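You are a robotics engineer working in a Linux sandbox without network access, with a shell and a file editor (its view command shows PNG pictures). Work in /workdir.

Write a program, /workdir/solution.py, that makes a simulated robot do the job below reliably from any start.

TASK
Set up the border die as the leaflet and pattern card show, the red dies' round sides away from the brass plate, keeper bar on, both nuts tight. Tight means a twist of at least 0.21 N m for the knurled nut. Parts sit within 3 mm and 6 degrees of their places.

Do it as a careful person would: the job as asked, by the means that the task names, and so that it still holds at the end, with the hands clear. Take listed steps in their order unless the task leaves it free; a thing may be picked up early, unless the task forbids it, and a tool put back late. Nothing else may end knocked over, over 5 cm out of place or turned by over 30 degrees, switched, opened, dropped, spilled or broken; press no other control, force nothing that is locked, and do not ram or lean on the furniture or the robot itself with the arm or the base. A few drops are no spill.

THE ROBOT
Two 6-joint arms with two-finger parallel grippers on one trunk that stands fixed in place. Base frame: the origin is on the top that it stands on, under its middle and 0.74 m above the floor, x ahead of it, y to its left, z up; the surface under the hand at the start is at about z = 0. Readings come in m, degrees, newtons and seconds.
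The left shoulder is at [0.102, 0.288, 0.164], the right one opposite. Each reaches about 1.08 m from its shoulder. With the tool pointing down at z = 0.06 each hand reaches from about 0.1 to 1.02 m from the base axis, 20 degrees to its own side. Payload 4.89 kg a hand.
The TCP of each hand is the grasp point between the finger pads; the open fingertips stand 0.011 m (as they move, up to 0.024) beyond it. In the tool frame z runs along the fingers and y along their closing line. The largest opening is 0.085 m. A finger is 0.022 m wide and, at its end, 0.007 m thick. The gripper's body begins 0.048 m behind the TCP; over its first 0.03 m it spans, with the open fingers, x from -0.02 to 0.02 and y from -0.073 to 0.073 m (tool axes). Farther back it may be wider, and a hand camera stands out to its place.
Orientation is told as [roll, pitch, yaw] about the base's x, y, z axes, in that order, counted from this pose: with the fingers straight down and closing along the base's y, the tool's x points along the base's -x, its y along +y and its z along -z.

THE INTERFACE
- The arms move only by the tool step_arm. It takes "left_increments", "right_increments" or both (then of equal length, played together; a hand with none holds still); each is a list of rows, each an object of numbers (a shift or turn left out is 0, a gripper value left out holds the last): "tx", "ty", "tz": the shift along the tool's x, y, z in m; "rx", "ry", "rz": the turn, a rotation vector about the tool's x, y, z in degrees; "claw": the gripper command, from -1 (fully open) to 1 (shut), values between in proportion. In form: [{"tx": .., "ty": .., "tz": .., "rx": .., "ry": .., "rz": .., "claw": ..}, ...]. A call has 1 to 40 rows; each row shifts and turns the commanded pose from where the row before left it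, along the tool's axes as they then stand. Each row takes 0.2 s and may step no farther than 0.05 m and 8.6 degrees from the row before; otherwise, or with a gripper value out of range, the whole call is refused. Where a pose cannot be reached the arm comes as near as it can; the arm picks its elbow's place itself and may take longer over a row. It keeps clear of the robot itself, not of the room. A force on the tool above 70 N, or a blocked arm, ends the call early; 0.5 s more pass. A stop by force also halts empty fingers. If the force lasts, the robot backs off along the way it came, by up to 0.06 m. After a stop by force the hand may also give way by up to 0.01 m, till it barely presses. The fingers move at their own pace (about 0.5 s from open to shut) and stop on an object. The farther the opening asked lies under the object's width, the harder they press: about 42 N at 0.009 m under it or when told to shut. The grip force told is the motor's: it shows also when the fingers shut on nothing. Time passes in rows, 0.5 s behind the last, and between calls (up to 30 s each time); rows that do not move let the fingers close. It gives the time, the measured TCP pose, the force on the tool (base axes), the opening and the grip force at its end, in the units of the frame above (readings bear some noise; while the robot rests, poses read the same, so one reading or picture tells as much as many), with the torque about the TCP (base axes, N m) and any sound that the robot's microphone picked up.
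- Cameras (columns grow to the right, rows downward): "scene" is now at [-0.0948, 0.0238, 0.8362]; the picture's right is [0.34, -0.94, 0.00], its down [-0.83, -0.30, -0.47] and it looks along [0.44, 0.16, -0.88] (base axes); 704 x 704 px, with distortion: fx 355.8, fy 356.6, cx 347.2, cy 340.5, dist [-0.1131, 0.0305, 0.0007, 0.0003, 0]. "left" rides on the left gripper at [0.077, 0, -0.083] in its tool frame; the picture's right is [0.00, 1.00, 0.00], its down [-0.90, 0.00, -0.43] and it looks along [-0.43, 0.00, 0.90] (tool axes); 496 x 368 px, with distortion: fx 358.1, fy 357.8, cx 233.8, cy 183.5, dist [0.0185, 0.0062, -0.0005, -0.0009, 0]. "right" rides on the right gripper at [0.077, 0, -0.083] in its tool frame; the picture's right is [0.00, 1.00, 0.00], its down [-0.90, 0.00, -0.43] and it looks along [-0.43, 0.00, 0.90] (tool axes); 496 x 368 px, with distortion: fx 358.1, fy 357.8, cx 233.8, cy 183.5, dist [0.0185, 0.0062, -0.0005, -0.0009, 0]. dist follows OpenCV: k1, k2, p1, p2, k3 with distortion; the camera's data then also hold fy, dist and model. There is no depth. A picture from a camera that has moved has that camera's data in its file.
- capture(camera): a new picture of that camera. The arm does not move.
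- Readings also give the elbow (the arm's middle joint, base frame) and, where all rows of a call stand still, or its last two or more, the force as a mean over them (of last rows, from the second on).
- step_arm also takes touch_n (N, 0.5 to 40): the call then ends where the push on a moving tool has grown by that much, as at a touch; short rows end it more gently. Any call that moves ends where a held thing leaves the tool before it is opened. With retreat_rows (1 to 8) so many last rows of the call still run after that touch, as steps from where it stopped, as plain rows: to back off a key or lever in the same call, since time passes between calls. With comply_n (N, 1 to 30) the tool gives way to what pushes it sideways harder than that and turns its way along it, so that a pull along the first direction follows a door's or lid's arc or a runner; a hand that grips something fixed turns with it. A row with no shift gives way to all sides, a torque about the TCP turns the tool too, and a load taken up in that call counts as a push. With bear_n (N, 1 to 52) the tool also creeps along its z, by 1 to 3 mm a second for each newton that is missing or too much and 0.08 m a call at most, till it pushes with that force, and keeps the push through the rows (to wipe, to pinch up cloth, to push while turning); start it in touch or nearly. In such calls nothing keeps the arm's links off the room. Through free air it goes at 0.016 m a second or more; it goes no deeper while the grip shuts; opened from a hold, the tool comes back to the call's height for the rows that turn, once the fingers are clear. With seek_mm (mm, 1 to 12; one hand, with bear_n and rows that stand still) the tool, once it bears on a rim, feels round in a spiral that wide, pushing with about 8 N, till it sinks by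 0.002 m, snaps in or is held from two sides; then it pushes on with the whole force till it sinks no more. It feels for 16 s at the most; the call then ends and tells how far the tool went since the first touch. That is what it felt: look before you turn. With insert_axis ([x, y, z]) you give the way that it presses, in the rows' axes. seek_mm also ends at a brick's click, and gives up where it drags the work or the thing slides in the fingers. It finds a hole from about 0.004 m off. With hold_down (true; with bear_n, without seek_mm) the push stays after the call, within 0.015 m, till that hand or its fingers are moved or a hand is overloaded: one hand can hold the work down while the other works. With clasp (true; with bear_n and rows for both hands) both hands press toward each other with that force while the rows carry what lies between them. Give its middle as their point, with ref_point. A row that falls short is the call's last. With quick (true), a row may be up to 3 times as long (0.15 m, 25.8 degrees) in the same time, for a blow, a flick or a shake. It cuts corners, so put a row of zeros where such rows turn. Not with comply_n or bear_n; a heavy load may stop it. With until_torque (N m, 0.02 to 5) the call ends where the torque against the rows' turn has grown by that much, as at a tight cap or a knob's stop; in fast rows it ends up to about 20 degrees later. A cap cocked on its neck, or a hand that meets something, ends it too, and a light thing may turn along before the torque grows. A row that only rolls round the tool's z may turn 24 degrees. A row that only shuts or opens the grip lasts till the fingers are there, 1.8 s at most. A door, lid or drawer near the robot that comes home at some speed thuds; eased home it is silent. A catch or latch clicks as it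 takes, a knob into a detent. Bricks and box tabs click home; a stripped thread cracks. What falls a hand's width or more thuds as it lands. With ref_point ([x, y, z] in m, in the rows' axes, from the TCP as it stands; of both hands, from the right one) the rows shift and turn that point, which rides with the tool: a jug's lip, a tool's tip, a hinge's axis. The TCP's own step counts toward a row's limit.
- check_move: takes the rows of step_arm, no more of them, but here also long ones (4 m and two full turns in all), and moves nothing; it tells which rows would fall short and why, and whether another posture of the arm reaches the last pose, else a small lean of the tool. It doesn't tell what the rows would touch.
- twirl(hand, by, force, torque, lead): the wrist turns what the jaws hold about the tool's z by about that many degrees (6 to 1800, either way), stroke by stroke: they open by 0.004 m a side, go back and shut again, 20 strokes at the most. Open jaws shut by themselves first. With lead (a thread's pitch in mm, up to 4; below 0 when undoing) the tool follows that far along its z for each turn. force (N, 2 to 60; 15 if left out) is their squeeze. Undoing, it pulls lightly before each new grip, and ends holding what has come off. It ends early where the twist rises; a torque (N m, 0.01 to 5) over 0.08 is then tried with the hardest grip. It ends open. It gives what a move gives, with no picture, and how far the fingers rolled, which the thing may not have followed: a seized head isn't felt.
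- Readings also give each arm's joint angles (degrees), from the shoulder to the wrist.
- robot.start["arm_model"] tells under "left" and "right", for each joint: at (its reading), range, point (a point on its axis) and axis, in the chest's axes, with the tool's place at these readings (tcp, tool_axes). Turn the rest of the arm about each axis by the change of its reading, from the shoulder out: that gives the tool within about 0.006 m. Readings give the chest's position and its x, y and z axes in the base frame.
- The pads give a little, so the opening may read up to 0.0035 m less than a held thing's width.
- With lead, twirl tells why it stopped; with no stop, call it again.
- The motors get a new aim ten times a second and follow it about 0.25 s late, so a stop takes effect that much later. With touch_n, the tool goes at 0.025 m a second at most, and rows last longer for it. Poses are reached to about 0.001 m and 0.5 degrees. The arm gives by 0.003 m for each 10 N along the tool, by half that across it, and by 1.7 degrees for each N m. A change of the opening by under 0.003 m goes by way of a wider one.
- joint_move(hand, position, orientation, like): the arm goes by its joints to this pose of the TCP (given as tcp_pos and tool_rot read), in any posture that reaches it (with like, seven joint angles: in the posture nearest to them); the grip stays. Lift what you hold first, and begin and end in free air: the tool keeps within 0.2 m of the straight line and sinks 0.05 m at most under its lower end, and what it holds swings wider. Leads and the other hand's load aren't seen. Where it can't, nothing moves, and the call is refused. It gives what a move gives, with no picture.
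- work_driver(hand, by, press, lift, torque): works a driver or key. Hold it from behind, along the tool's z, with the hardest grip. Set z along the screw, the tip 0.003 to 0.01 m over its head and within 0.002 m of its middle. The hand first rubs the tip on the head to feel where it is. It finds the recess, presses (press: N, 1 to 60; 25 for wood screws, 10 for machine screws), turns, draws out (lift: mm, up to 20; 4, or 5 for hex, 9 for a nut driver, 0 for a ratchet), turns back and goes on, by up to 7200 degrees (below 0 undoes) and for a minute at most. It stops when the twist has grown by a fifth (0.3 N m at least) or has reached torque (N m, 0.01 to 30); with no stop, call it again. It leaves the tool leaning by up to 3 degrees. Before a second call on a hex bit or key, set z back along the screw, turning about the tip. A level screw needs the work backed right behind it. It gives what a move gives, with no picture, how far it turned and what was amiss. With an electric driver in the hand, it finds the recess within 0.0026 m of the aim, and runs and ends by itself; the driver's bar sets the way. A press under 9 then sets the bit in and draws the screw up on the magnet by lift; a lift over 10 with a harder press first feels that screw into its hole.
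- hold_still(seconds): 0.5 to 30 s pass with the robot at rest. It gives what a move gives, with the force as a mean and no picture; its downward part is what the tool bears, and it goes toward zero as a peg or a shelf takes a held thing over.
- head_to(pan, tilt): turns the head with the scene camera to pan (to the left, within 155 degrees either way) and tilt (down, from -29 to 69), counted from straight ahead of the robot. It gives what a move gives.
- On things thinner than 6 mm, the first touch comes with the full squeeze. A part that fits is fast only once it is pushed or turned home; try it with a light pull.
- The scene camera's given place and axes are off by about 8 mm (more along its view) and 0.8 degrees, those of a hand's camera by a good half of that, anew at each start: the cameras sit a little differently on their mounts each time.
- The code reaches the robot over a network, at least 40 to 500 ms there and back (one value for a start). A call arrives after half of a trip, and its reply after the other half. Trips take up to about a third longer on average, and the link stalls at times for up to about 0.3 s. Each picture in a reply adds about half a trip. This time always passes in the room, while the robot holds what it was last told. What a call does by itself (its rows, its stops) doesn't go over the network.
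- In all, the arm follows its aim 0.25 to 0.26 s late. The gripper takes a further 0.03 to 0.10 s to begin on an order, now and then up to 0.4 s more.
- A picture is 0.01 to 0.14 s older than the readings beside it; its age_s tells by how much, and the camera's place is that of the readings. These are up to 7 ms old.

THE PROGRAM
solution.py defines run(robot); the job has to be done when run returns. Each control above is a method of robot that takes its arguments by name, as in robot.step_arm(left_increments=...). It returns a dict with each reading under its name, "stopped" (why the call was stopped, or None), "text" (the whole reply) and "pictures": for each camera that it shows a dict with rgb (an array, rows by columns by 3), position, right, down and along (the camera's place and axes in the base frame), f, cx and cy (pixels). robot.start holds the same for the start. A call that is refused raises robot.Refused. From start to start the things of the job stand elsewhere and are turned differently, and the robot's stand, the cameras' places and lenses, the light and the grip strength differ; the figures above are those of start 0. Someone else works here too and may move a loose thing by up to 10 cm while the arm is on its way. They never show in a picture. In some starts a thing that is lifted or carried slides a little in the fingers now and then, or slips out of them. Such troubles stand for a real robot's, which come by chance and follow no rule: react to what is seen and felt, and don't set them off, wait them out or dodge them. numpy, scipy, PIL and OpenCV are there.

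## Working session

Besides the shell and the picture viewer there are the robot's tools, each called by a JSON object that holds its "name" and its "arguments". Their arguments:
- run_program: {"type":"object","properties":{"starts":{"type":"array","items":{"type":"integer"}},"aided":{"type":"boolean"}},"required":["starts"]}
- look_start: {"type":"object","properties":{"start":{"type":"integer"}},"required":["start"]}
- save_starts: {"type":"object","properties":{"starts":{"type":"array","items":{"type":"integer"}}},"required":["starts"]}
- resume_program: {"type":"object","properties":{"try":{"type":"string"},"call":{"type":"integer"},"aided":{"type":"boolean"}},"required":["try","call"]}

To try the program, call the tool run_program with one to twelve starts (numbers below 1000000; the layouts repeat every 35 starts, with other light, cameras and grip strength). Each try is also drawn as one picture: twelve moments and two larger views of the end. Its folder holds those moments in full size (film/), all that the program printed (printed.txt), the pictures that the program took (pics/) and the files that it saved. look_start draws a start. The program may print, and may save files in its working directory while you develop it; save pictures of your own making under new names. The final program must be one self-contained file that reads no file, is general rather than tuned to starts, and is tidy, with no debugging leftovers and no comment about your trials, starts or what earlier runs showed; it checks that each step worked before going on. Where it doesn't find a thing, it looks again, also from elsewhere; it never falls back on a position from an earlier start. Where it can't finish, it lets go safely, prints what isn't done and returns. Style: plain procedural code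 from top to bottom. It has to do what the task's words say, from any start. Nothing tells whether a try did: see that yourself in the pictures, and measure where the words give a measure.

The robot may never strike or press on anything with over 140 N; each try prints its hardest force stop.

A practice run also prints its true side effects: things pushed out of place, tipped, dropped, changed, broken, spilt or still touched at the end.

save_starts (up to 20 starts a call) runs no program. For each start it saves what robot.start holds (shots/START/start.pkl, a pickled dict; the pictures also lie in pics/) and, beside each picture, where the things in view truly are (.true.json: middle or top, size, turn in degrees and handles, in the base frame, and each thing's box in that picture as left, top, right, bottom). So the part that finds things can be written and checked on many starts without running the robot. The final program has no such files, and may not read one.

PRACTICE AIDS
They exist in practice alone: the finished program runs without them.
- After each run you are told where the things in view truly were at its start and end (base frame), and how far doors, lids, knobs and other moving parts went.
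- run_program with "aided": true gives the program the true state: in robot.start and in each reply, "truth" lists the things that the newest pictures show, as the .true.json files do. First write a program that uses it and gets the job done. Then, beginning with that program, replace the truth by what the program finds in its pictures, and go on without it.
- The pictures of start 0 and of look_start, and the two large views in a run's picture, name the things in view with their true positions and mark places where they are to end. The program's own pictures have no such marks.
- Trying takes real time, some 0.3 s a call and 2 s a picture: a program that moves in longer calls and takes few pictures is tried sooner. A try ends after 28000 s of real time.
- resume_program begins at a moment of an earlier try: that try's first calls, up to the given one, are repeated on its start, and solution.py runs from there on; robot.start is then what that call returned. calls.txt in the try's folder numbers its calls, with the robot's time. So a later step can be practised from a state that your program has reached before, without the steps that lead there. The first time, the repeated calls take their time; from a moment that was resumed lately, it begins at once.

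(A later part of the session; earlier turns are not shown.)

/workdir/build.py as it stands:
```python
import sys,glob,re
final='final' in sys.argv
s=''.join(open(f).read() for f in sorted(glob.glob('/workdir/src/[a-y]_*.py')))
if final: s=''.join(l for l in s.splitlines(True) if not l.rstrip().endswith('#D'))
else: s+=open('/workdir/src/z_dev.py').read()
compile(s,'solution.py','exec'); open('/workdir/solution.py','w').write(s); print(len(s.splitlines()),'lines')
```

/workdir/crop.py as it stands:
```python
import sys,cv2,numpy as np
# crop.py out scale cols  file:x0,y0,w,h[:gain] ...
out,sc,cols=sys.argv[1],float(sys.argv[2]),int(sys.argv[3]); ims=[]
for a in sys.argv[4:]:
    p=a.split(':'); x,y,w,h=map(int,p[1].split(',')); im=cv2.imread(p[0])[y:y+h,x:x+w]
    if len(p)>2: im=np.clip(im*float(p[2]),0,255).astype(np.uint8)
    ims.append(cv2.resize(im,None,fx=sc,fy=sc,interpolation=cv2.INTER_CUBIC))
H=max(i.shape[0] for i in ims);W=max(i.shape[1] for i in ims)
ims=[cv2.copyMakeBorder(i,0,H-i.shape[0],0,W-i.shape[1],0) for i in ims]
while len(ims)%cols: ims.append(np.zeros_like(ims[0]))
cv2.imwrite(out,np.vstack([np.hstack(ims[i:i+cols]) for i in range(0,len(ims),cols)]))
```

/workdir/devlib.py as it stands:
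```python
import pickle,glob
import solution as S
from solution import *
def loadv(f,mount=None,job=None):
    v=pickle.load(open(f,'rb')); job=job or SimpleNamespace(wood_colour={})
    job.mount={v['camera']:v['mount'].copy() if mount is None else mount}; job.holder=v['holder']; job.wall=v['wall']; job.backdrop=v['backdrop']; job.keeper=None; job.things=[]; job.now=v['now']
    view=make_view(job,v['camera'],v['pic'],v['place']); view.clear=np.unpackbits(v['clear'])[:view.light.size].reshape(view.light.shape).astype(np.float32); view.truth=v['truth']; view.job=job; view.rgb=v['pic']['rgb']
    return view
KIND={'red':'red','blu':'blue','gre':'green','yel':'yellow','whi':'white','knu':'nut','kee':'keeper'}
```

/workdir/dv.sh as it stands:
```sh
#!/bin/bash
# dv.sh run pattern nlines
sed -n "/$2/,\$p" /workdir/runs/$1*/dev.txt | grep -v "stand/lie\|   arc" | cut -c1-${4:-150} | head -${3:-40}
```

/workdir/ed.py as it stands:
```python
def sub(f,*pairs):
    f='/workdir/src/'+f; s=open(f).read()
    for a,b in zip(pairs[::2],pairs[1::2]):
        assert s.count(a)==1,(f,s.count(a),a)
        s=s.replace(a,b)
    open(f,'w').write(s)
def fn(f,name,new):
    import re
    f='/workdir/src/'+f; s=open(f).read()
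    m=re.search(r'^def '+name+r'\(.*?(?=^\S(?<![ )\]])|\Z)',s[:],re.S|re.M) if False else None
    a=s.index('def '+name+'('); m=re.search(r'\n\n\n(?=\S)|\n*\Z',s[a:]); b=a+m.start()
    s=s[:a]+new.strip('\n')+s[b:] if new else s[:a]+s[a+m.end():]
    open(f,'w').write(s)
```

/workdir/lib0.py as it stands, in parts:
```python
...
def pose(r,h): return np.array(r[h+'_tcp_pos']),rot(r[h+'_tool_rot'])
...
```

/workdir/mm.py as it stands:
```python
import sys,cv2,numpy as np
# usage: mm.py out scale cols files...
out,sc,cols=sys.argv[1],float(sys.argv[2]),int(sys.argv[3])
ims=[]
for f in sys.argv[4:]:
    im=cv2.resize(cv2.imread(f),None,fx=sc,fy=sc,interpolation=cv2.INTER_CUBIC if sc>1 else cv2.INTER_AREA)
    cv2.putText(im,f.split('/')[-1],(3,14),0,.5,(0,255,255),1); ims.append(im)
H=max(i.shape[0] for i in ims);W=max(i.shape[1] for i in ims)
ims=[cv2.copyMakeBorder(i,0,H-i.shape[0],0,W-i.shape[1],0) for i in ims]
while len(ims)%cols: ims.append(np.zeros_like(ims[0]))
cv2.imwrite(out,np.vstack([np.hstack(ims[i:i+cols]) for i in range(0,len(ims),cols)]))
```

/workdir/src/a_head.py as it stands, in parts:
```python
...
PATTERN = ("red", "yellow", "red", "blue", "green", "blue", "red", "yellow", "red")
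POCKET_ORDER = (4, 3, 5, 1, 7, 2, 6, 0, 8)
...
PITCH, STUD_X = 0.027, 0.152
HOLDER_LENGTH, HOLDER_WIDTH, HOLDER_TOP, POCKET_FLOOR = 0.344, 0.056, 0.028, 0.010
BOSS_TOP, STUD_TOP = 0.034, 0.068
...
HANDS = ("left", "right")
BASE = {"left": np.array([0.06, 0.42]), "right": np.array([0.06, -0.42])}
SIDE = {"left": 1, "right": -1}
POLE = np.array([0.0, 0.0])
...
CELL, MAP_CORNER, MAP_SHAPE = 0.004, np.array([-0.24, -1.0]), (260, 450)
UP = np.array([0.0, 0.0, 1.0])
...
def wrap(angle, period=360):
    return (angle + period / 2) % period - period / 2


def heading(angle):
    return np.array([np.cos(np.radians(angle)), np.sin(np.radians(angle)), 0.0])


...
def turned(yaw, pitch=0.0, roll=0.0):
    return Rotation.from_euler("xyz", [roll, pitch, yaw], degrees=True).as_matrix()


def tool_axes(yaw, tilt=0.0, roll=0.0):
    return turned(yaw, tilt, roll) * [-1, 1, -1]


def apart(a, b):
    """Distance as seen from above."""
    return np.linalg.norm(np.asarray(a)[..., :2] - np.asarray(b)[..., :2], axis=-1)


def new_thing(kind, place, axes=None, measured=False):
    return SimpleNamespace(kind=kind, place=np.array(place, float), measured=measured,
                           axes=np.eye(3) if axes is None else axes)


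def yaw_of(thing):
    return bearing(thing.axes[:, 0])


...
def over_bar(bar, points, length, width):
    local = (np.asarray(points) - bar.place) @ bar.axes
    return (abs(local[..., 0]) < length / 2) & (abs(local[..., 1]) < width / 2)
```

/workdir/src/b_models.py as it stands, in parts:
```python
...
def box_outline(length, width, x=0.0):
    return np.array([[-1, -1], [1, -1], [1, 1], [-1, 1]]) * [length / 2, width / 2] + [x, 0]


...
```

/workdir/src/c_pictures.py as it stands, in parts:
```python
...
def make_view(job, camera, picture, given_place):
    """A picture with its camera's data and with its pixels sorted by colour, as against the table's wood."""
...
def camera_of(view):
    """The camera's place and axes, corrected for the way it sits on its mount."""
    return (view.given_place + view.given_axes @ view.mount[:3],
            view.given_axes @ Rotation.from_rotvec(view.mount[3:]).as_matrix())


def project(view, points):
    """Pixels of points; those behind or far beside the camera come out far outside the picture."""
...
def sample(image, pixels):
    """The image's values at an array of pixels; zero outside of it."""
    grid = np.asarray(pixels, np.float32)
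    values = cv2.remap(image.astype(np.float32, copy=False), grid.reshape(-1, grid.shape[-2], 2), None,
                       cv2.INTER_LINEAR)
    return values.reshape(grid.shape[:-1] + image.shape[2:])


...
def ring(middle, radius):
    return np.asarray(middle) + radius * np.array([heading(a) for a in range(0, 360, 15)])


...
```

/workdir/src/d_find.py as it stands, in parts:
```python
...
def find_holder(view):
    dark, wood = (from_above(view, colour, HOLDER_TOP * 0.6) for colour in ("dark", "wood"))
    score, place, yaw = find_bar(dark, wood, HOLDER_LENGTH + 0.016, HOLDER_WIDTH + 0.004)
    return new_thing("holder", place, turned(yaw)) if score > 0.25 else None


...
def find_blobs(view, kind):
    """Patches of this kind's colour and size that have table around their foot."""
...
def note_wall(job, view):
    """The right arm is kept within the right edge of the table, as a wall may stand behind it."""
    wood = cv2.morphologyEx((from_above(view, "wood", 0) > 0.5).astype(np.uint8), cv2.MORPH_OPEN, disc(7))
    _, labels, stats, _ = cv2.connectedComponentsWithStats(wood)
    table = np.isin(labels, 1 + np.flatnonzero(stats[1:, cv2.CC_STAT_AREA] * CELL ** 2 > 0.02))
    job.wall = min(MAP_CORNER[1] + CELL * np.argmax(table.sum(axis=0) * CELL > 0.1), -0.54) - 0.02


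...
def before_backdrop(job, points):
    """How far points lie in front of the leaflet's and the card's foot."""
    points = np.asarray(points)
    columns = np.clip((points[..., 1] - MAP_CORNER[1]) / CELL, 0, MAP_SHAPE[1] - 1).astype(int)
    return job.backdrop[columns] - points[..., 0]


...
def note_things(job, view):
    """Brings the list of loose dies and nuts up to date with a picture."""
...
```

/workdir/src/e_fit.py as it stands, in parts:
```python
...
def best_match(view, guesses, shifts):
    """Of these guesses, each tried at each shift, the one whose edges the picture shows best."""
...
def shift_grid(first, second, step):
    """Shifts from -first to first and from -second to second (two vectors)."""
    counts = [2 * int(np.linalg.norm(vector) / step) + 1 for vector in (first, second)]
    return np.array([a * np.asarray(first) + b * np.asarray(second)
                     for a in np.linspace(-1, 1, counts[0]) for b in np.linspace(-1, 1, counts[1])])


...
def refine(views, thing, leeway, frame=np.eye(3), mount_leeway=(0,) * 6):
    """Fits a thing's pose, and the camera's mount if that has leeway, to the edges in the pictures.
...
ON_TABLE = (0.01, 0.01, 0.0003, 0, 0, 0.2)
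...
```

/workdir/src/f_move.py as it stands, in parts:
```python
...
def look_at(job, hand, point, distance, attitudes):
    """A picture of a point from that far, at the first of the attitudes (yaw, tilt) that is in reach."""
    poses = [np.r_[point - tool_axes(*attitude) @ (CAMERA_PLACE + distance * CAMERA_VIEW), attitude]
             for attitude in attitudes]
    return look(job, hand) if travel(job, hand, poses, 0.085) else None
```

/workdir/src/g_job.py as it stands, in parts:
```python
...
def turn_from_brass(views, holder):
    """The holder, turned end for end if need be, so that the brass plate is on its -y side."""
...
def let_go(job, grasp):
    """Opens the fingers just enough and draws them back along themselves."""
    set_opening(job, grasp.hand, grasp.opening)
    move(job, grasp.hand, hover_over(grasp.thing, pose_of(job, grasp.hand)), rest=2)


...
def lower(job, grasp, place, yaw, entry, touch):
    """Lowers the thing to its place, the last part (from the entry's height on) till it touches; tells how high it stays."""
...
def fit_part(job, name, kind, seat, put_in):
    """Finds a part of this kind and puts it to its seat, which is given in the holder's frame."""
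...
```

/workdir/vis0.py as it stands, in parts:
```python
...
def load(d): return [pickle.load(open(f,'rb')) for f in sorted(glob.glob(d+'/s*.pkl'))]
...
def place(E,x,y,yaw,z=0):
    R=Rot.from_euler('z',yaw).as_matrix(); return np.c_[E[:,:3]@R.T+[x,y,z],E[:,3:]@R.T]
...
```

View /workdir/v/a.png

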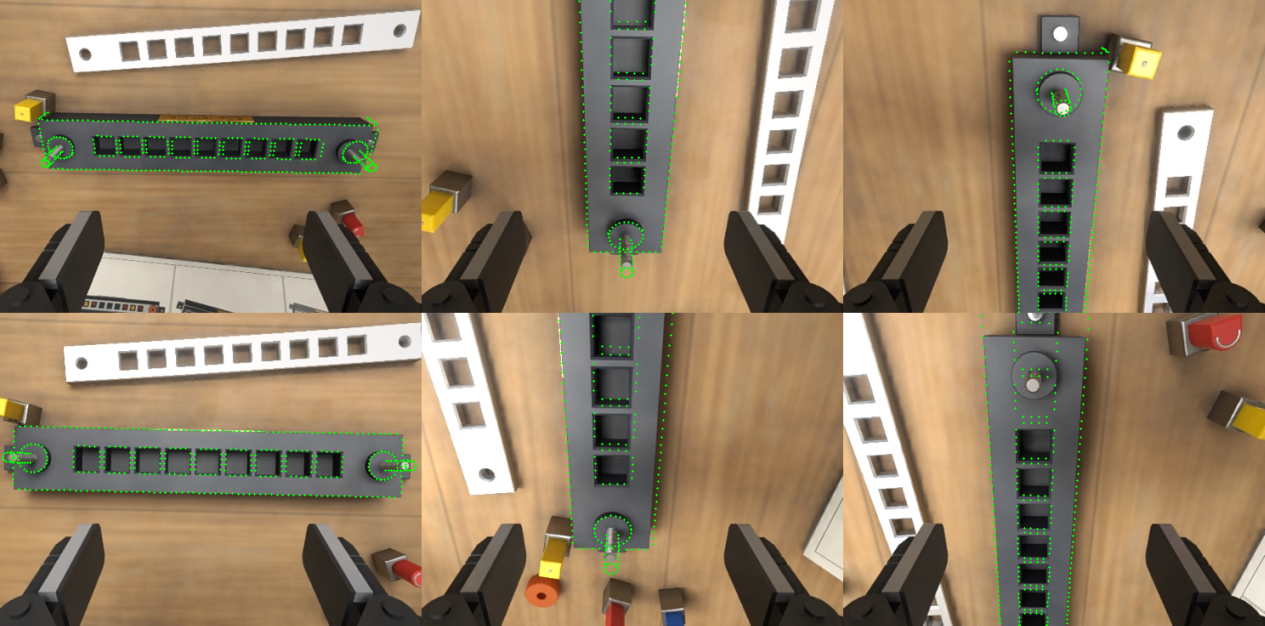

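```bash
cd /workdir && python - <<'EOF'
from ed import *
fn('e_fit.py','measure_bar','''
def measure_bar(view, bar, table, pitches=4):
    """The pose of a bar that lies at this height, near this one or up to so many pockets along from it."""
    guesses = [new_thing(bar.kind, np.r_[bar.place[:2], table], turned(yaw_of(bar) + turn))
               for turn in np.arange(-4, 4.1, 1)]
    step = (camera_of(view)[0][2] - table) / view.lens[0] * 2
    bar = best_match(view, guesses, shift_grid(0.015 * bar.axes[:, 0], 0.024 * bar.axes[:, 1], step))
    bar = refine([view], bar, ON_TABLE)
    bar = best_match(view, [bar], PITCH * np.arange(-pitches, pitches + 1)[:, None] * bar.axes[:, 0])
    return refine([view], bar, ON_TABLE)
''')
fn('g_job.py','holder_views','''
def holder_views(job, hand, scale):
    """Pictures of the holder from straight above, along it both ways at both ends, and from its near side."""
    holder, views = job.holder, []
    front = wrap(yaw_of(holder) + 90, 180)
    for x, distance, yaws, tilts in ((0, 0.27, (0, 25, -25, -50, 50), (25, 15)), (0.1, 0.19, (90, 70), (0,)),
                                     (-0.1, 0.19, (90, 70), (0,)), (0, 0.32, (0, 25, -25), (0, 15)),
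                                     (-0.1, 0.19, (-90, -70), (0,)), (0.1, 0.19, (-90, -70), (0,))):
        middle = holder.place + x * heading(front + 90) + HOLDER_TOP * UP
        attitudes = [(front + yaw, tilt) for tilt in tilts for yaw in yaws]
        views.append(look_at(job, hand, middle, distance * scale, attitudes))
    return [view for view in views if view]
''')
fn('g_job.py','calibrate','''
def calibrate(job, hand):
    """Finds the holder's exact pose, as this hand reaches it, together with the mount of the hand's camera."""
    for scale in (1, 1.2, 1.4):
        job.mount[hand][:] = 0
        views = holder_views(job, hand, scale)
        if len(views) < 3:
            continue
        holder = fit_mount(views, job.holder)
        print("holder", hand, holder.place.round(4), round(yaw_of(holder), 2), "q", round(holder.quality, 2), len(views), (job.mount[hand] * 1000).round(1))  #D
        if holder.quality > 0.42:
            job.holder = job.holder_by_hand[hand] = turn_from_brass(views, holder)
            for view in views:
                note_things(job, view)
            return
    raise RuntimeError("the holder could not be measured")
''')
fn('g_job.py','fit_mount','''
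def fit_mount(views, rough):
    """Sets the camera's mount so that the views, taken in one by one, agree on the holder's pose; gives that pose."""
    corners = np.c_[box_outline(0.24, HOLDER_WIDTH), np.full(4, HOLDER_TOP)]
    holder, shown, guess = new_thing("holder", rough.place, rough.axes), [], np.zeros(9)

    def errors(values):
        views[0].mount[:] = values[:6]
        holder.place, holder.axes = np.r_[rough.place[:2] + values[6:8], 0], turned(yaw_of(rough) + np.degrees(values[8]))
        misses = [project(view, holder.place + corners @ holder.axes.T) - pixels for view, pixels in zip(views, shown)]
        return np.r_[np.ravel(misses), values[:6] / [0.004, 0.004, 0.008, 0.006, 0.006, 0.006]]

    for view in views:
        heights, pitches = ((-0.004, 0, 0.004), 0) if shown else (np.linspace(-0.02, 0.02, 11), 4)
        fits = [refine([view], measure_bar(view, holder, height, pitches), (0.01, 0.01, 0.01, 0.01, 0.01, 0.05))
                for height in heights]
        alone = max(fits, key=lambda fit: fit.support)
        print("   alone", alone.place.round(4), round(alone.quality, 2))  #D
        shown.append(project(view, alone.place + corners @ alone.axes.T))
        guess = least_squares(errors, guess, x_scale=0.001, loss="soft_l1").x
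        errors(guess)
    return refine(views, holder, (0.01, 0.01, 0.0001, 0, 0, 0.05), mount_leeway=(0.005,) * 3 + (0.01,) * 3)
''')
EOF
python build.py; cat > t11.py <<'EOF'
import sys,io,contextlib,time
from devlib import *
cv2.setNumThreads(1)
def one(a):
    d,hand=a
    cal=[f for f in sorted(glob.glob(d+'/v*.pkl'))[:26] if (lambda v:v['camera']==hand and not v['mount'].any())(pickle.load(open(f,'rb')))][:6]
    if len(cal)<3: return ''
    if len(cal)==6: cal=[cal[i] for i in (3,1,2,0,4,5)]
    mount=np.zeros(6); job=SimpleNamespace(wood_colour={}); views=[loadv(f,mount,job) for f in cal]; rough=pickle.load(open(cal[0],'rb'))['holder']; t=time.process_time()
    o=io.StringIO()
    with contextlib.redirect_stdout(o): h=fit_mount(views,rough)
    return '%s %s %s %.2f q %.2f %s %s %.0fs'%(d[5:],hand[0],h.place[:2].round(4),yaw_of(h),h.quality,(mount*1000).round(0),[l.split()[-1] for l in o.getvalue().splitlines()].__repr__().replace("'",""),time.process_time()-t)
from multiprocessing import Pool
with Pool(2) as p: print('\n'.join(r for r in p.map(one,[(d,h) for d in sorted(glob.glob('runs/019*')+glob.glob('runs/018*[23]')) for h in HANDS]) if r))
EOF
python t11.py
```

```text
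1365 lines
018_start2 l [0.3249 0.0499] -90.02 q 0.64 [ 2.  1. -8.  3.  5.  2.] [0.73, 0.6, 0.72, 0.52, 0.63, 0.74] 11s
018_start2 r [0.3249 0.05  ] -90.02 q 0.68 [ 1. -2. -8.  0. -0.  4.] [0.57, 0.7, 0.74, 0.78, 0.67] 9s
018_start3 l [ 0.3248 -0.0503] -90.07 q 0.76 [ 0.  5. -4.  1. -1. -1.] [0.83, 0.74, 0.76, 0.72, 0.69, 0.8] 10s
018_start3 r [ 0.3249 -0.0501] -89.98 q 0.75 [ 0. -4. -0.  5. -1. -9.] [0.7, 0.74, 0.83, 0.88, 0.71] 9s
019_start0 l [0.2749 0.1502] -89.99 q 0.65 [ 4.  1. -2. -6.  5. -7.] [0.7, 0.63, 0.66, 0.57, 0.62, 0.71] 11s
019_start0 r [0.2747 0.1501] -89.97 q 0.70 [ -3.   4.   7. -12.  -3.   4.] [0.65, 0.67, 0.69, 0.77, 0.65] 8s
019_start16 l [0.3249 0.1   ] -90.01 q 0.68 [-2.  3. -6.  6. -7. -3.] [0.78, 0.72, 0.73, 0.6, 0.67, 0.72] 10s
019_start16 r [0.325  0.0999] -90.02 q 0.65 [ 1.  1. -4. -2. -3.  2.] [0.51, 0.68, 0.7, 0.79, 0.7] 9s
019_start18 l [ 0.3249 -0.0498] -89.97 q 0.70 [ -2.  -0. -11.   1.   1.  -1.] [0.78, 0.71, 0.76, 0.65, 0.73, 0.77] 10s
019_start24 l [0.3251 0.1   ] -90.01 q 0.72 [ 0. -3. -8.  6.  1. -7.] [0.82, 0.7, 0.75, 0.7, 0.72, 0.78] 11s
019_start24 r [0.3249 0.1001] -89.98 q 0.76 [  3.   5.   1.   4.   5. -11.] [0.76, 0.71, 0.81, 0.84, 0.74] 9s
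019_start27 l [0.2249 0.0499] -89.99 q 0.72 [-1. -2.  6.  5.  3.  1.] [0.84, 0.67, 0.72, 0.63, 0.68, 0.75] 12s
019_start27 r [0.2248 0.05  ] -89.99 q 0.73 [0. 1. 7. 4. 1. 3.] [0.64, 0.77, 0.7, 0.88, 0.75] 9s
019_start5 l [ 0.3248 -0.1   ] -89.96 q 0.58 [  4.   2.   6.   3.   3. -10.] [0.68, 0.66, 0.74, 0.51, 0.58, 0.6] 11s
019_start5 r [ 0.325  -0.0997] -89.98 q 0.56 [-3.  3.  1.  2.  5. -9.] [0.53, 0.62, 0.63, 0.64, 0.59] 9s
019_start7 l [ 0.3249 -0.2   ] -89.97 q 0.66 [-0.  1.  4. -4.  3. -1.] [0.78, 0.68, 0.66, 0.6, 0.61, 0.73] 11s
019_start7 r [ 0.3248 -0.1997] -89.97 q 0.66 [ 0.  0.  0. -1.  7. -1.] [0.62, 0.67, 0.66, 0.79, 0.58] 9s
019_start9 l [ 0.3248 -0.1   ] -89.99 q 0.74 [ 5. -2.  5. -2.  2.  7.] [0.84, 0.75, 0.84, 0.68, 0.69, 0.78] 11s
019_start9 r [ 0.3247 -0.0999] -90.01 q 0.61 [ -1.   1. -11.   2.   2.   8.] [0.72, 0.65, 0.64, 0.52, 0.55, 0.7] 10s
```

```bash
cd /workdir && ./dv.sh 019_start5 "== yellow die for pocket 8" 14 110; grep "^rough" runs/019_start5/dev.txt | cut -c1-70; echo; ./dv.sh 019_start16 "== yellow die for pocket 8" 16 110; echo;  ./dv.sh 019_start24 "== blue die for pocket 4" 30 110 | grep -v "vs truth"
```

```text
== yellow die for pocket 8 282.2
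  plan yellow right [ 0.563 -0.464  0.051 15.     0.   ] 0.79 True True
  plan yellow right [ 0.241 -0.543  0.053 15.    30.   ] 2.64 False True
  plan yellow right [ 0.563 -0.464  0.051 15.     0.   ] 3.26 True True
  plan yellow right [  0.241  -0.545   0.053 330.     30.   ] 2.7 False True
  plan yellow right [  0.554  -0.466   0.052 195.     45.   ] 3.8 False True
  plan yellow right [  0.237  -0.546   0.053 225.     30.   ] 2.67 False False
  plan yellow right [  0.237  -0.546   0.053 240.     30.   ] 2.7 False True
   measured yellow [ 0.2415 -0.5424  0.    ] 72.4 up 1.0 q 0.31
   vs truth #254 [0.5 0.6 0. ] yaw 0.4 tilt 0
  plan yellow right [  0.241  -0.545   0.053 252.355  30.   ] 2.59 False True
search yellow
  plan yellow right [ 0.567 -0.527  0.051  0.     0.   ] 0.58 True True
  plan yellow right [  0.567  -0.527   0.051 285.      0.   ] 0.34 True True
rough [ 0.3313 -0.0843  0.    ] 0.8 wall -0.812 keeper [ 0.19  -0.227 

== yellow die for pocket 8 187.1
  plan yellow left [  0.066   0.182   0.053 345.     30.   ] 3.09 False True
  plan yellow right [ 0.629 -0.335  0.051 30.     0.   ] 0.66 True True
  plan yellow left [  0.065   0.181   0.053 300.     30.   ] 3.17 False True
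  plan yellow right [  0.629  -0.335   0.051 105.      0.   ] 2.12 True True
  plan yellow left [ 0.066  0.184  0.053 30.    30.   ] 3.22 False False
  plan yellow left [  0.062   0.182   0.053 210.     30.   ] 3.6 False True
   measured yellow [ 0.0684  0.1841 -0.    ] 37.4 up 1.0 q 0.56
   vs truth #196 [ 0.4  0.1 -0. ] yaw 1.4 tilt 0
  plan yellow left [  0.066   0.183   0.053 217.444  30.   ] 2.67 False True
   measured yellow [0.0682 0.1841 0.    ] 35.3 up 1.0 q 0.59
   vs truth #199 [0.2 0.1 0. ] yaw -0.7 tilt 0
  plan yellow left [  0.066   0.183   0.053 215.323  30.   ] 2.66 False True
  took 0.0141 26.2 [-0.0245 -0.      0.0478] [-0.6, 0.0, -0.5]
  lowered -0.2 [   0.8   -0.4   -0.2 -360.4   -0.2] True [0.0, -0.3, 0.0]
  plan yellow left [  0.066   0.183   0.053 210.     30.   ] 2.68 False True

== blue die for pocket 4 88.5
  plan blue left [ 0.291  0.517  0.053  0.    30.   ] 3.11 False True
   measured blue [0.2893 0.5207 0.0001] 73.1 up 1.0 q 0.46
  plan blue left [  0.289   0.521   0.051 343.071   0.   ] 0.23 True True
   measured blue [0.2899 0.5215 0.0001] 73.4 up 1.0 q 0.7
  plan blue left [  0.29    0.521   0.051 343.428   0.   ] 0.18 True True
  took 0.0142 29.8 [0.0001 0.     0.0509] [-0.1, 1.1, 0.0]
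  !! call 93 stopped in row 12 (left hand): the held thing left the tool; the commanded pose is now the measur
  recover stopped in row 12 (left hand): the held thing left the tool; the commanded pose is now the measured 
search blue
  plan blue right [ 0.125 -0.302  0.053  0.    30.   ] 2.6 False False
  plan blue right [ 0.125 -0.301  0.053 15.    30.   ] 3.01 False False
  plan blue right [ 0.13  -0.297  0.052 30.    45.   ] 3.03 False True
   measured blue [ 0.1244 -0.3011 -0.    ] 72.4 up 1.0 q 0.78
  plan blue right [  0.133  -0.304   0.052 342.363  45.   ] 3.14 False False
  plan blue right [ 0.127 -0.292  0.052 72.363 45.   ] 3.2 False True
   measured blue [ 0.1242 -0.3015  0.    ] 70.7 up 1.0 q 0.82
  plan blue right [ 0.127 -0.293  0.052 70.674 45.   ] 3.08 False True
  took 0.0141 29.7 [-0.03   -0.      0.0426] [-0.8, 0.5, 0.0]
  lowered -0.2 [-0.7  0.  -0.2 -0.4  0.1] True [0.1, -0.2, -0.6]
  plan blue right [ 0.18  -0.14   0.051 60.     0.   ] 0.14 True True
   measured blue [ 0.1793 -0.1401  0.    ] 66.4 up 1.0 q 0.58
  plan blue right [ 0.179 -0.14   0.051 66.429  0.   ] 0.26 True True
  took 0.0139 30.0 [0.0005 0.     0.0499] [-0.2, -0.6, 0.2]
  hold [-0.7 -0.   0.3] [ 0.  -0.6 -0.1] q 0.68 0.0139
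```

```bash
cd /workdir && ls runs/019_start5/d*.jpg | tail -22 | xargs -n1 basename | tr '\n' ' '; ls runs/019_start16/d*.jpg | tail -22 | xargs -n1 basename | tr '\n' ' '; ls runs/019_start{5,16}/d*.jpg | awk -F/ '!s[$2]++'
```

```text
d084.jpg d091.jpg d116.jpg d130.jpg d141.jpg d144.jpg d159.jpg d172.jpg d189.jpg d202.jpg d205.jpg d222.jpg d235.jpg d238.jpg d241.jpg d244.jpg d247.jpg d254.jpg d257.jpg d265.jpg d268.jpg d271.jpg d048.jpg d053.jpg d056.jpg d069.jpg d080.jpg d097.jpg d110.jpg d113.jpg d130.jpg d142.jpg d145.jpg d160.jpg d172.jpg d177.jpg d182.jpg d187.jpg d196.jpg d199.jpg d222.jpg d246.jpg d272.jpg runs/019_start16/d048.jpg
runs/019_start5/d048.jpg
```

```bash
cd /workdir && python crop.py v/b.png 0.62 2 runs/019_start5/d048.jpg:250,150,1000,700 runs/019_start16/d048.jpg:250,150,1000,700; python mm.py v/c.png 0.3125 4 runs/019_start5/d238.jpg runs/019_start5/d241.jpg runs/019_start16/d177.jpg runs/019_start16/d182.jpg; python -c "
import cv2,numpy as np
a,b=cv2.imread('v/b.png'),cv2.imread('v/c.png'); cv2.imwrite('v/a.png',np.vstack([a,b[:,:a.shape[1]]]))"
```

```text
(no output)
```

View /workdir/v/a.png

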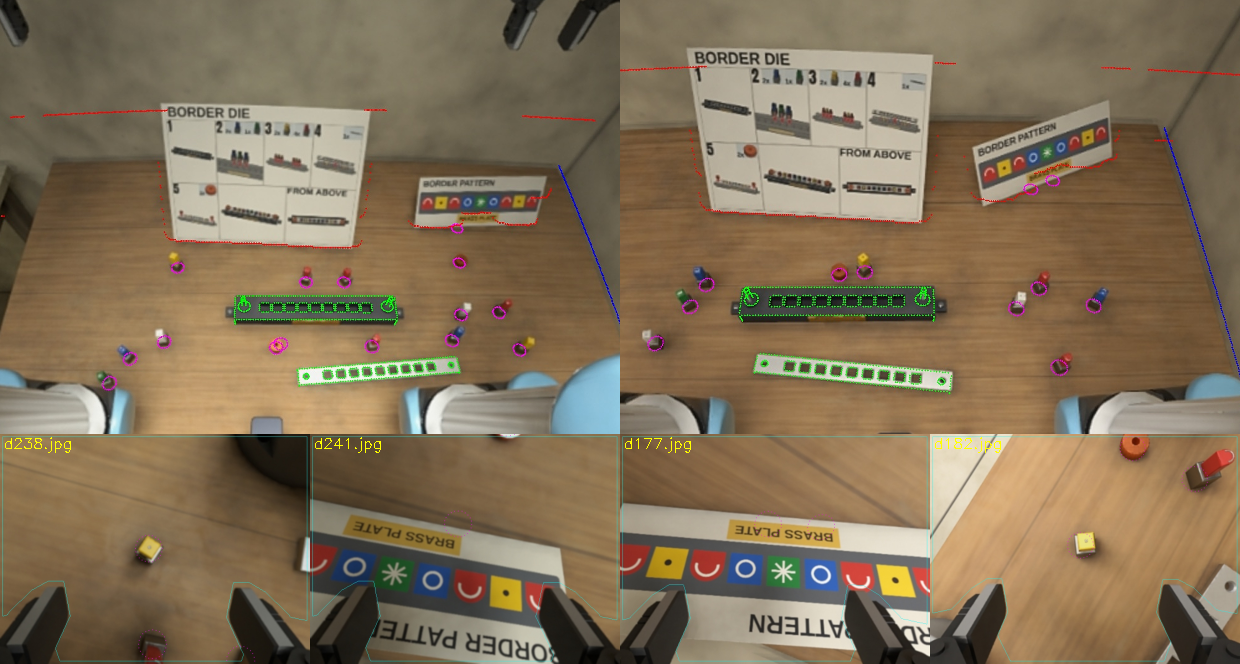

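```bash
cd /workdir && cat > t12.py <<'EOF'
from devlib import *
# colour statistics of die tops in all hand views, with blob hits
import collections
S_=collections.defaultdict(list); miss=[]; n=0
for f in sorted(glob.glob('runs/01[389]*/v*.pkl')):
    v=loadv(f)
    if v.camera=='scene' or not v.mount.any() or not v.truth: continue
    lv=np.log(v.image+4); w=v.job.wood_colour[v.camera]; ch=np.dstack([lv[...,0]-lv[...,1]-w[0],lv[...,2]-lv[...,1]-w[1],lv[...,1]-w[2]])
    for t in v.truth:
        k=KIND.get(t['name'][:3]); c=np.array(t['centre'])
        if k in(None,'keeper','white') or c[2]>.026 or t['tilt']>5: continue
        u=project(v,c)[0]; d=np.linalg.norm(camera_of(v)[0]-c)
        if not(50<u[0]<440 and 50<u[1]<260 and d<.3) or sample(v.clear,project(v,ring(c,.02))).min()<1: continue
        top=c*[1,1,0]+[0,0,.013 if k=='nut' else .05]
        val=np.median(sample(ch,project(v,ring(top,.01 if k=='nut' else .0035 if k=='red' else .0052))),axis=0); S_[k].append(val); n+=1
        if not any(apart(b.place,c)<.012 for b in find_blobs(v,k)): miss.append((f[5:],k,val.round(2),round(np.degrees(np.arccos((camera_of(v)[0][2]-c[2])/d)))))
for k,a in S_.items(): print(k,len(a),'min',np.min(a,0).round(2),'p5',np.percentile(a,5,0).round(2),'p95',np.percentile(a,95,0).round(2),'max',np.max(a,0).round(2))
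print(len(miss),n)
for m in miss[:25]: print(*m)
EOF
python t12.py
```

```text
green 22 min [-0.9  -0.2  -0.17] p5 [-0.88 -0.19 -0.12] p95 [-0.54  0.01  0.33] max [-0.51  0.04  0.4 ]
blue 54 min [-0.67  0.62 -0.39] p5 [-0.6   0.68 -0.33] p95 [-0.4   0.84  0.08] max [-0.38  0.89  0.25]
red 147 min [ 0.21  0.14 -0.9 ] p5 [ 0.31  0.17 -0.74] p95 [0.79 0.28 0.01] max [0.84 0.31 0.25]
yellow 69 min [-0.23 -1.27  0.24] p5 [-0.2  -1.2   0.27] p95 [-0.03 -0.31  0.67] max [-0.02 -0.19  0.73]
nut 89 min [-0.24 -0.36 -0.62] p5 [-0.01 -0.33 -0.58] p95 [0.46 0.06 0.54] max [0.46 0.22 0.73]
13 381
018_start0/v196.pkl red [0.21 0.27 0.22] 6
018_start2/v231.pkl yellow [-0.23 -0.34  0.62] 5
018_start3/v327.pkl nut [-0.24  0.22  0.59] 21
019_start0/v213.pkl red [0.22 0.27 0.22] 5
019_start16/v142.pkl nut [-0.02  0.09  0.4 ] 9
019_start16/v172.pkl yellow [-0.2  -0.19  0.51] 5
019_start16/v182.pkl yellow [-0.2  -0.22  0.51] 6
019_start5/v222.pkl nut [-0.24  0.18  0.7 ] 28
019_start5/v230.pkl nut [-0.2   0.2   0.73] 27
019_start5/v238.pkl yellow [-0.08 -0.34  0.58] 5
019_start5/v244.pkl yellow [-0.1  -0.29  0.6 ] 5
019_start5/v257.pkl yellow [-0.13 -0.26  0.68] 6
019_start7/v377.pkl nut [-0.17  0.11  0.58] 29
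```

```bash
cd /workdir && sed -n '/^20[5-9] /,/^22[0-2] /p' runs/019_start16/log.txt | cut -c1-190 | head -16; grep -n "^rough" runs/019_start16/dev.txt | cut -c1-700
```

```text
205 step_arm left t=239.1 [0.0541, 0.1732, 0.08] [-0.2, 30.4, -144.7] F[0.4, 0.3, -0.8] M[-0.02, 0.0, 0.01] w=0.0264 g=0.1 {'left_increments': 1} None | 
206 step_arm left t=241.1 [0.0658, 0.1851, 0.0535] [0.2, 30.2, -144.9] F[0.2, 0.0, -0.1] M[-0.03, 0.03, 0.02] w=0.0264 g=0.0 {'left_increments': 7, 'touch_n': 8} None | 
207 step_arm left t=241.9 [0.0662, 0.1825, 0.0537] [-0.1, 29.8, -144.6] F[0.1, 0.1, -0.1] M[-0.02, -0.01, 0.0] w=0.0264 g=0.1 {'left_increments': 1} None | 
208 step_arm left t=242.9 [0.0661, 0.1825, 0.0537] [-0.2, 29.7, -144.6] F[-0.6, 0.0, -0.5] M[0.02, 0.05, -0.02] w=0.0141 g=26.2 {'left_increments': 1} None | 
209 step_arm left t=243.9 [0.0659, 0.1815, 0.0637] [-0.1, 29.7, -144.6] F[-0.2, 0.8, -1.1] M[0.04, 0.0, -0.01] w=0.0141 g=25.8 {'left_increments': 2} None | 
210 step_arm left t=244.9 [0.0328, 0.1593, 0.1318] [0.2, 30.1, -145.0] F[0.6, 0.4, -0.8] M[0.0, 0.0, 0.0] w=0.0141 g=25.8 {'left_increments': 2} None | 
212 step_arm left t=246.9 [0.0646, 0.1808, 0.1378] [0.2, 30.1, -144.5] F[-0.4, -0.2, -1.0] M[-0.01, 0.0, 0.02] w=0.0141 g=25.5 {'left_increments': 5} None | 
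213 step_arm left t=248.3 [0.0689, 0.1823, 0.0695] [0.1, 30.1, -144.4] F[-0.6, 0.0, -1.1] M[0.0, 0.01, 0.03] w=0.0141 g=25.4 {'left_increments': 4} None | 
214 step_arm left t=249.1 [0.0658, 0.184, 0.0697] [-0.2, 29.8, -145.1] F[-1.2, 0.2, -1.6] M[0.04, -0.06, -0.02] w=0.0141 g=25.9 {'left_increments': 1} None | 
215 step_arm left t=249.9 [0.0645, 0.1832, 0.0715] [0.1, 30.2, -144.4] F[-0.2, 0.0, -1.5] M[0.07, -0.04, 0.02] w=0.0141 g=25.4 {'left_increments': 1} None | 
216 step_arm left t=250.7 [0.0646, 0.1831, 0.0715] [0.1, 30.1, -144.4] F[-0.7, -0.3, -1.1] M[-0.01, 0.01, 0.01] w=0.0141 g=25.9 {'left_increments': 1} None | 
217 step_arm left t=252.8 [0.0668, 0.1821, 0.0535] [-0.3, 29.8, -145.1] F[0.0, -0.3, 0.0] M[0.0, 0.01, -0.01] w=0.0141 g=25.7 {'left_increments': 7, 'touch_n': 4} stopped in row 7 (left hand
218 step_arm left t=253.8 [0.0674, 0.1823, 0.0535] [-0.3, 29.8, -145.1] F[0.1, -0.7, 0.4] M[-0.03, 0.01, -0.02] w=0.0265 g=0.1 {'left_increments': 1} None | 
219 step_arm left t=255.4 [0.0339, 0.1593, 0.1249] [0.0, 29.7, -145.1] F[0.0, 0.2, -0.5] M[-0.01, 0.03, -0.03] w=0.0265 g=0.2 {'left_increments': 5} None | 
221 step_arm left t=257.2 [0.0282, 0.1615, 0.1275] [0.0, 30.2, -150.0] F[0.8, 0.0, 0.3] M[-0.01, -0.01, 0.0] w=0.085 g=0.1 {'left_increments': 5} None | 
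5:rough [0.3348 0.1062 0.0002] 0.7 wall -0.624 keeper [0.197 0.07  0.   ] [('yellow', [0.401, 0.054]), ('nut', [0.395, 0.102]), ('red', [0.367, -0.272]), ('red', [0.21, -0.29]), ('red', [0.072, -0.114]), ('yellow', [0.629, -0.335]), ('yellow', [0.604, -0.285]), ('yellow', [0.064, 0.183]), ('blue', [0.375, 0.353]), ('blue', [0.332, -0.372]), ('green', [0.328, 0.376]), ('white', [0.325, -0.225]), ('white', [0.254, 0.429])]
```

```bash
cd /workdir && python - <<'EOF'
from devlib import *
v=loadv('runs/019_start16/v048.pkl')
for t in v.truth:
    if 'leaf' in t['name'] or 'card' in t['name']: print(t)
y=MAP_CORNER[1]+CELL*np.arange(MAP_SHAPE[1]); print(np.c_[y,v.job.backdrop][100:400:12].round(2).tolist()); print(len(v.truth))
EOF
ls shots/5/ shots/5/pics; cat runs/01[89]*/log.txt | grep " check " | cut -d' ' -f3- | sed 's/[0-9]\+/N/g' | cut -c1-125 | sort | uniq -c | sort -rn | head
```

```text
{'name': 'die leaflet', 'centre': [0.619, 0.146, 0.133], 'size': [0.42, 0.193, 0.265], 'yaw': -95.0, 'tilt': 0, 'foot_top_z': [0.0, 0.265]}
[[-0.6, 0.76], [-0.55, 1.0], [-0.5, 0.76], [-0.46, 0.68], [-0.41, 0.67], [-0.36, 0.68], [-0.31, 0.65], [-0.26, 0.59], [-0.22, 0.57], [-0.17, 0.58], [-0.12, 1.0], [-0.07, 0.53], [-0.02, 0.52], [0.02, 0.52], [0.07, 0.52], [0.12, 0.53], [0.17, 0.53], [0.22, 0.54], [0.26, 0.54], [0.31, 0.54], [0.36, 0.55], [0.41, 0.6], [0.46, 0.75], [0.5, 1.0], [0.55, 1.0]]
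13
shots/5/:
pics
start.pkl

shots/5/pics:
000_left.json
000_left.png
000_left.true.json
000_right.json
000_right.png
000_right.true.json
000_scene.json
000_scene.png
000_scene.true.json
     81 left hand would fall short: row N (row N: the arm would meet the robot's body; short by N.N m and N.N degrees; no clear postu
     32 right hand would fall short: row N (row N: the arm would meet the robot's body; short by N.N m and N.N degrees; no clear post
     24 right hand would fall short: row N (row N: the arm would meet the other arm; short by N.N m and N.N degrees; another posture 
     24 left hand would fall short: row N (row N: the arm would meet the robot's body; short by N.N m and N.N degrees; another postur
     16 right hand would fall short: row N, N (row N: the arm would meet the other arm; short by N.N m and N.N degrees; another postu
     15 left hand would fall short: row N, N, N (row N: the arm would meet the robot's body; short by N.N m and N.N degrees; no clear
     10 left hand would fall short: row N, N (row N: the arm would meet the robot's body; short by N.N m and N.N degrees; another pos
      8 left hand would fall short: row N (row N: the arm would meet the other arm; short by N.N m and N.N degrees; no clear posture 
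      7 right hand would fall short: row N, N, N (row N: the arm would meet the robot's body; short by N.N m and N.N degrees; no clea
      3 left hand would fall short: row N, N, N, N (row N: the arm would meet the robot's body; short by N.N m and N.N degrees; anoth
```

```bash
cd /workdir && cat > mock.py <<'EOF'
"""kinematic mock: tests the planner only"""
import sys,json,io,contextlib,time,re
from devlib import *
cv2.setNumThreads(1)
def layout(s):
    T={}
    src=[json.load(open(f)) for f in glob.glob(f'shots/{s}/pics/*.true.json')]+[pickle.load(open(f,'rb'))['truth'] for f in sorted(glob.glob(f'runs/0[1-9][0-9]_start{s}/v*.pkl'))[:13]]
    for L in src:
        if isinstance(L,dict): L=L.get('things',L.get('truth'))
        for t in L or []: T[t['name'],round(t['centre'][0],2),round(t['centre'][1],2)]=t
    st=pickle.load(open(f'shots/{s}/start.pkl','rb')); job=SimpleNamespace(wood_colour={},mount={c:np.zeros(6) for c in('scene','left','right')})
    p=st['pictures']['scene']; v=make_view(job,'scene',p,p['position']); h=find_holder(v); note_wall(job,v)
    if h is None: return None
    h=measure_bar(v,h,0)
    return list(T.values()),h.place,job.wall
class R:
    Refused=KeyError
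    def __init__(s,things): s.T=things; s.P={h:[np.array([.33,SIDE[h]*.28,.62]),tool_axes(-5*SIDE[h]),.05,None] for h in HANDS}; s.n=0
    def now(s):
        r={'stopped':None,'time':s.n}
        for h,(p,A,w,held) in s.P.items():
            r[h+'_tcp_pos']=p.copy(); r[h+'_tool_rot']=Rotation.from_matrix(A*[-1,1,-1]).as_euler('xyz',degrees=True); r[h+'_grip_width']=w; r[h+'_finger_force']=20 if held else 0; r[h+'_ft_force']=0
        return r
    def check_move(s,**k): return {'text':''}
    def step_arm(s,**k):
        h='left' if 'left_increments' in k else 'right'; P=s.P[h]; s.n+=1
        for row in k[h+'_increments']:
            P[0]=P[0]+P[1]@[row.get(a,0) for a in('tx','ty','tz')]; P[1]=P[1]@Rotation.from_rotvec([row.get(a,0) for a in('rx','ry','rz')],degrees=True).as_matrix()
            if P[3]: t,o,A=P[3]; t.place=P[0]+P[1]@o; t.axes=P[1]@A
            if 'claw' in row:
                P[2]=(1-row['claw'])/2*.085
                if P[3]: P[3][0].place[2]=max(0,P[3][0].place[2])*(P[3][0].place[2]>.005)
                P[3]=None
                if row['claw']==1:
                    t=min(s.T,key=lambda t:apart(t.place,P[0])); P[3]=(t,(t.place-P[0])@P[1],P[1].T@t.axes); P[2]={'keeper':.034,'nut':.028}.get(t.kind,.014)
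        return s.now()
def trial(a):
    s,seed,lying=a; rng=np.random.default_rng(seed); T,hp,wall=LAY[s]
    holder=new_thing('holder',hp*[1,1,0],turned(-90),True); y=MAP_CORNER[1]+CELL*np.arange(MAP_SHAPE[1]); back=np.full(len(y),.76)
    for t in T:
        if 'leaf' in t['name'] or 'card' in t['name']:
            ax=turned(t['yaw']); L=t['size'][0]/2
            for u in np.linspace(-L,L,200):
                p=t['centre']+ax@[u,-t['size'][1]/2,0]; i=abs(y-p[1])<.02; back[i]=np.minimum(back[i],p[0])
    things=[new_thing(KIND[t['name'][:3]],np.array(t['centre'])*[1,1,0],turned(t['yaw']),True) for t in T if t['name'][:3] in KIND]
    job=SimpleNamespace(done=[],failures=[],bad_views=[],holder=holder,holder_by_hand={},wall=wall,backdrop=back,parked=dict.fromkeys(HANDS,True),keeper=None,things=[])
    kp=[t for t in things if t.kind=='keeper']
    if not kp: return None
    def ok(p,me):
        return (not over_bar(holder,p,.43,.095) and not over_bar(kp[0],p,.37,.07) and before_backdrop(job,p)>.04 and p[1]>wall+.06 and p[1]<.6 and p[0]>-.05 and apart(p,POLE)>.085 and min(apart(p,BASE[h]) for h in HANDS)>.11 and all(apart(p,t.place)>.04 for t in things if t is not me))
    for kind,n in dict(red=4,yellow=2,blue=2,green=1,nut=2).items():
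        while sum(t.kind==kind for t in things)<n:
            p=np.r_[rng.uniform(0,.5),rng.uniform(-.55,.55),0]
            if ok(p,None): things.append(new_thing(kind,p,turned(rng.uniform(0,360)),True))
    if seed:
        for t in things:
            if t.kind in('keeper','white'): continue
            for _ in range(20):
                p=t.place+rng.uniform(0,.1)*heading(rng.uniform(0,360))
                if ok(p,t): t.place=p; t.axes=turned(rng.uniform(0,360)); break
            if lying and t.kind!='nut' and rng.random()<.3:
                a=rng.uniform(0,360); t.place=t.place-.025*heading(a)+.00985*UP; t.axes=turned(a,90)
    rob=R(things); job.robot=rob; job.now=rob.now()
    def loose(): return [t for t in things if t.place[2]<.0099 and not any(P[3] and P[3][0] is t for P in rob.P.values()) and not over_bar(holder,t.place,.34,.05)]
    def note(job,view=None):
        job.things=[new_thing(t.kind,(t.place+.038*t.axes[:,2])*[1,1,0]) for t in loose() if t.kind!='keeper']
    def meas(job,view,thing):
        c=[t for t in loose() if t.kind==thing.kind]
        if not c: return None
        t=min(c,key=lambda t:apart(t.place+.03*t.axes[:,2],thing.place)); return new_thing(t.kind,t.place,t.axes if t.kind!='nut' else None,True)
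    def seat(job,grasp,place,yaw): S.lower(job,grasp,place,yaw,.02,8); return True
    def shows(job,grasp,place): S.let_go(job,grasp); return True
    S.look=lambda *a:None; S.note_things=S.note_parts=note; S.measure=meas; S.dev_view=lambda *a:0; S.check_hold=lambda *a:True; S.shows_seated=shows; S.search=lambda *a:0
    note(job); job.keeper=new_thing('keeper',kp[0].place,kp[0].axes)
    steps=[(f"{PATTERN[i]} {i+1}",PATTERN[i],((i-4)*PITCH,0,POCKET_FLOOR),seat) for i in POCKET_ORDER]+[("keeper bar","keeper",(0,0,BOSS_TOP),seat)]+[(f"nut {n}","nut",(x,0,.044),seat) for n,x in((1,-STUD_X),(2,STUD_X))]
    o=io.StringIO(); err=''
    with contextlib.redirect_stdout(o):
        try:
            for st in steps: S.fit_part(job,*st)
        except RuntimeError as e: err=str(e)+' '+str([(t.place[:2].round(3).tolist(),round(yaw_of(t)),round(t.axes[2,2])) for t in loose() if t.kind==st[1]])
    return s,seed,err,o.getvalue()
import os
if os.path.exists('lay.pkl'): LAY=pickle.load(open('lay.pkl','rb'))
else: LAY={s:l for s in range(35) if (l:=layout(s))}; pickle.dump(LAY,open('lay.pkl','wb'))
if __name__=='__main__':
    if sys.argv[1]=='one': print(*trial((int(sys.argv[2]),int(sys.argv[3]),len(sys.argv)>4)),sep='\n'); sys.exit()
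    from multiprocessing import Pool
    with Pool(2) as p: Rr=[r for r in p.map(trial,[(s,seed and seed*100+s,len(sys.argv)>2) for seed in map(int,sys.argv[1].split(',')) for s in LAY],1) if r]
    print(len(Rr),'trials; took',np.mean([r[3].count('took') for r in Rr]).round(1))
    for r in Rr:
        if r[2]: print(r[:3])
EOF
time python mock.py 0
```

```text
35 trials; took 13.0
(11, 0, 'the yellow 8 was not found [([0.046, -0.565], -67, 1)]')
(14, 0, 'the red 9 was not found [([0.233, -0.057], -55, 1)]')
(20, 0, 'the yellow 8 was not found [([0.02, -0.532], -67, 1)]')
(21, 0, 'the keeper bar was not found [([0.244, -0.114], -85, 1)]')
(25, 0, 'the red 9 was not found [([0.02, -0.532], -67, 1)]')
(34, 0, 'the nut 2 was not found [([0.53, -0.287], -103, 1)]')
real	2m35.936s
user	4m44.932s
sys	0m0.609s
```

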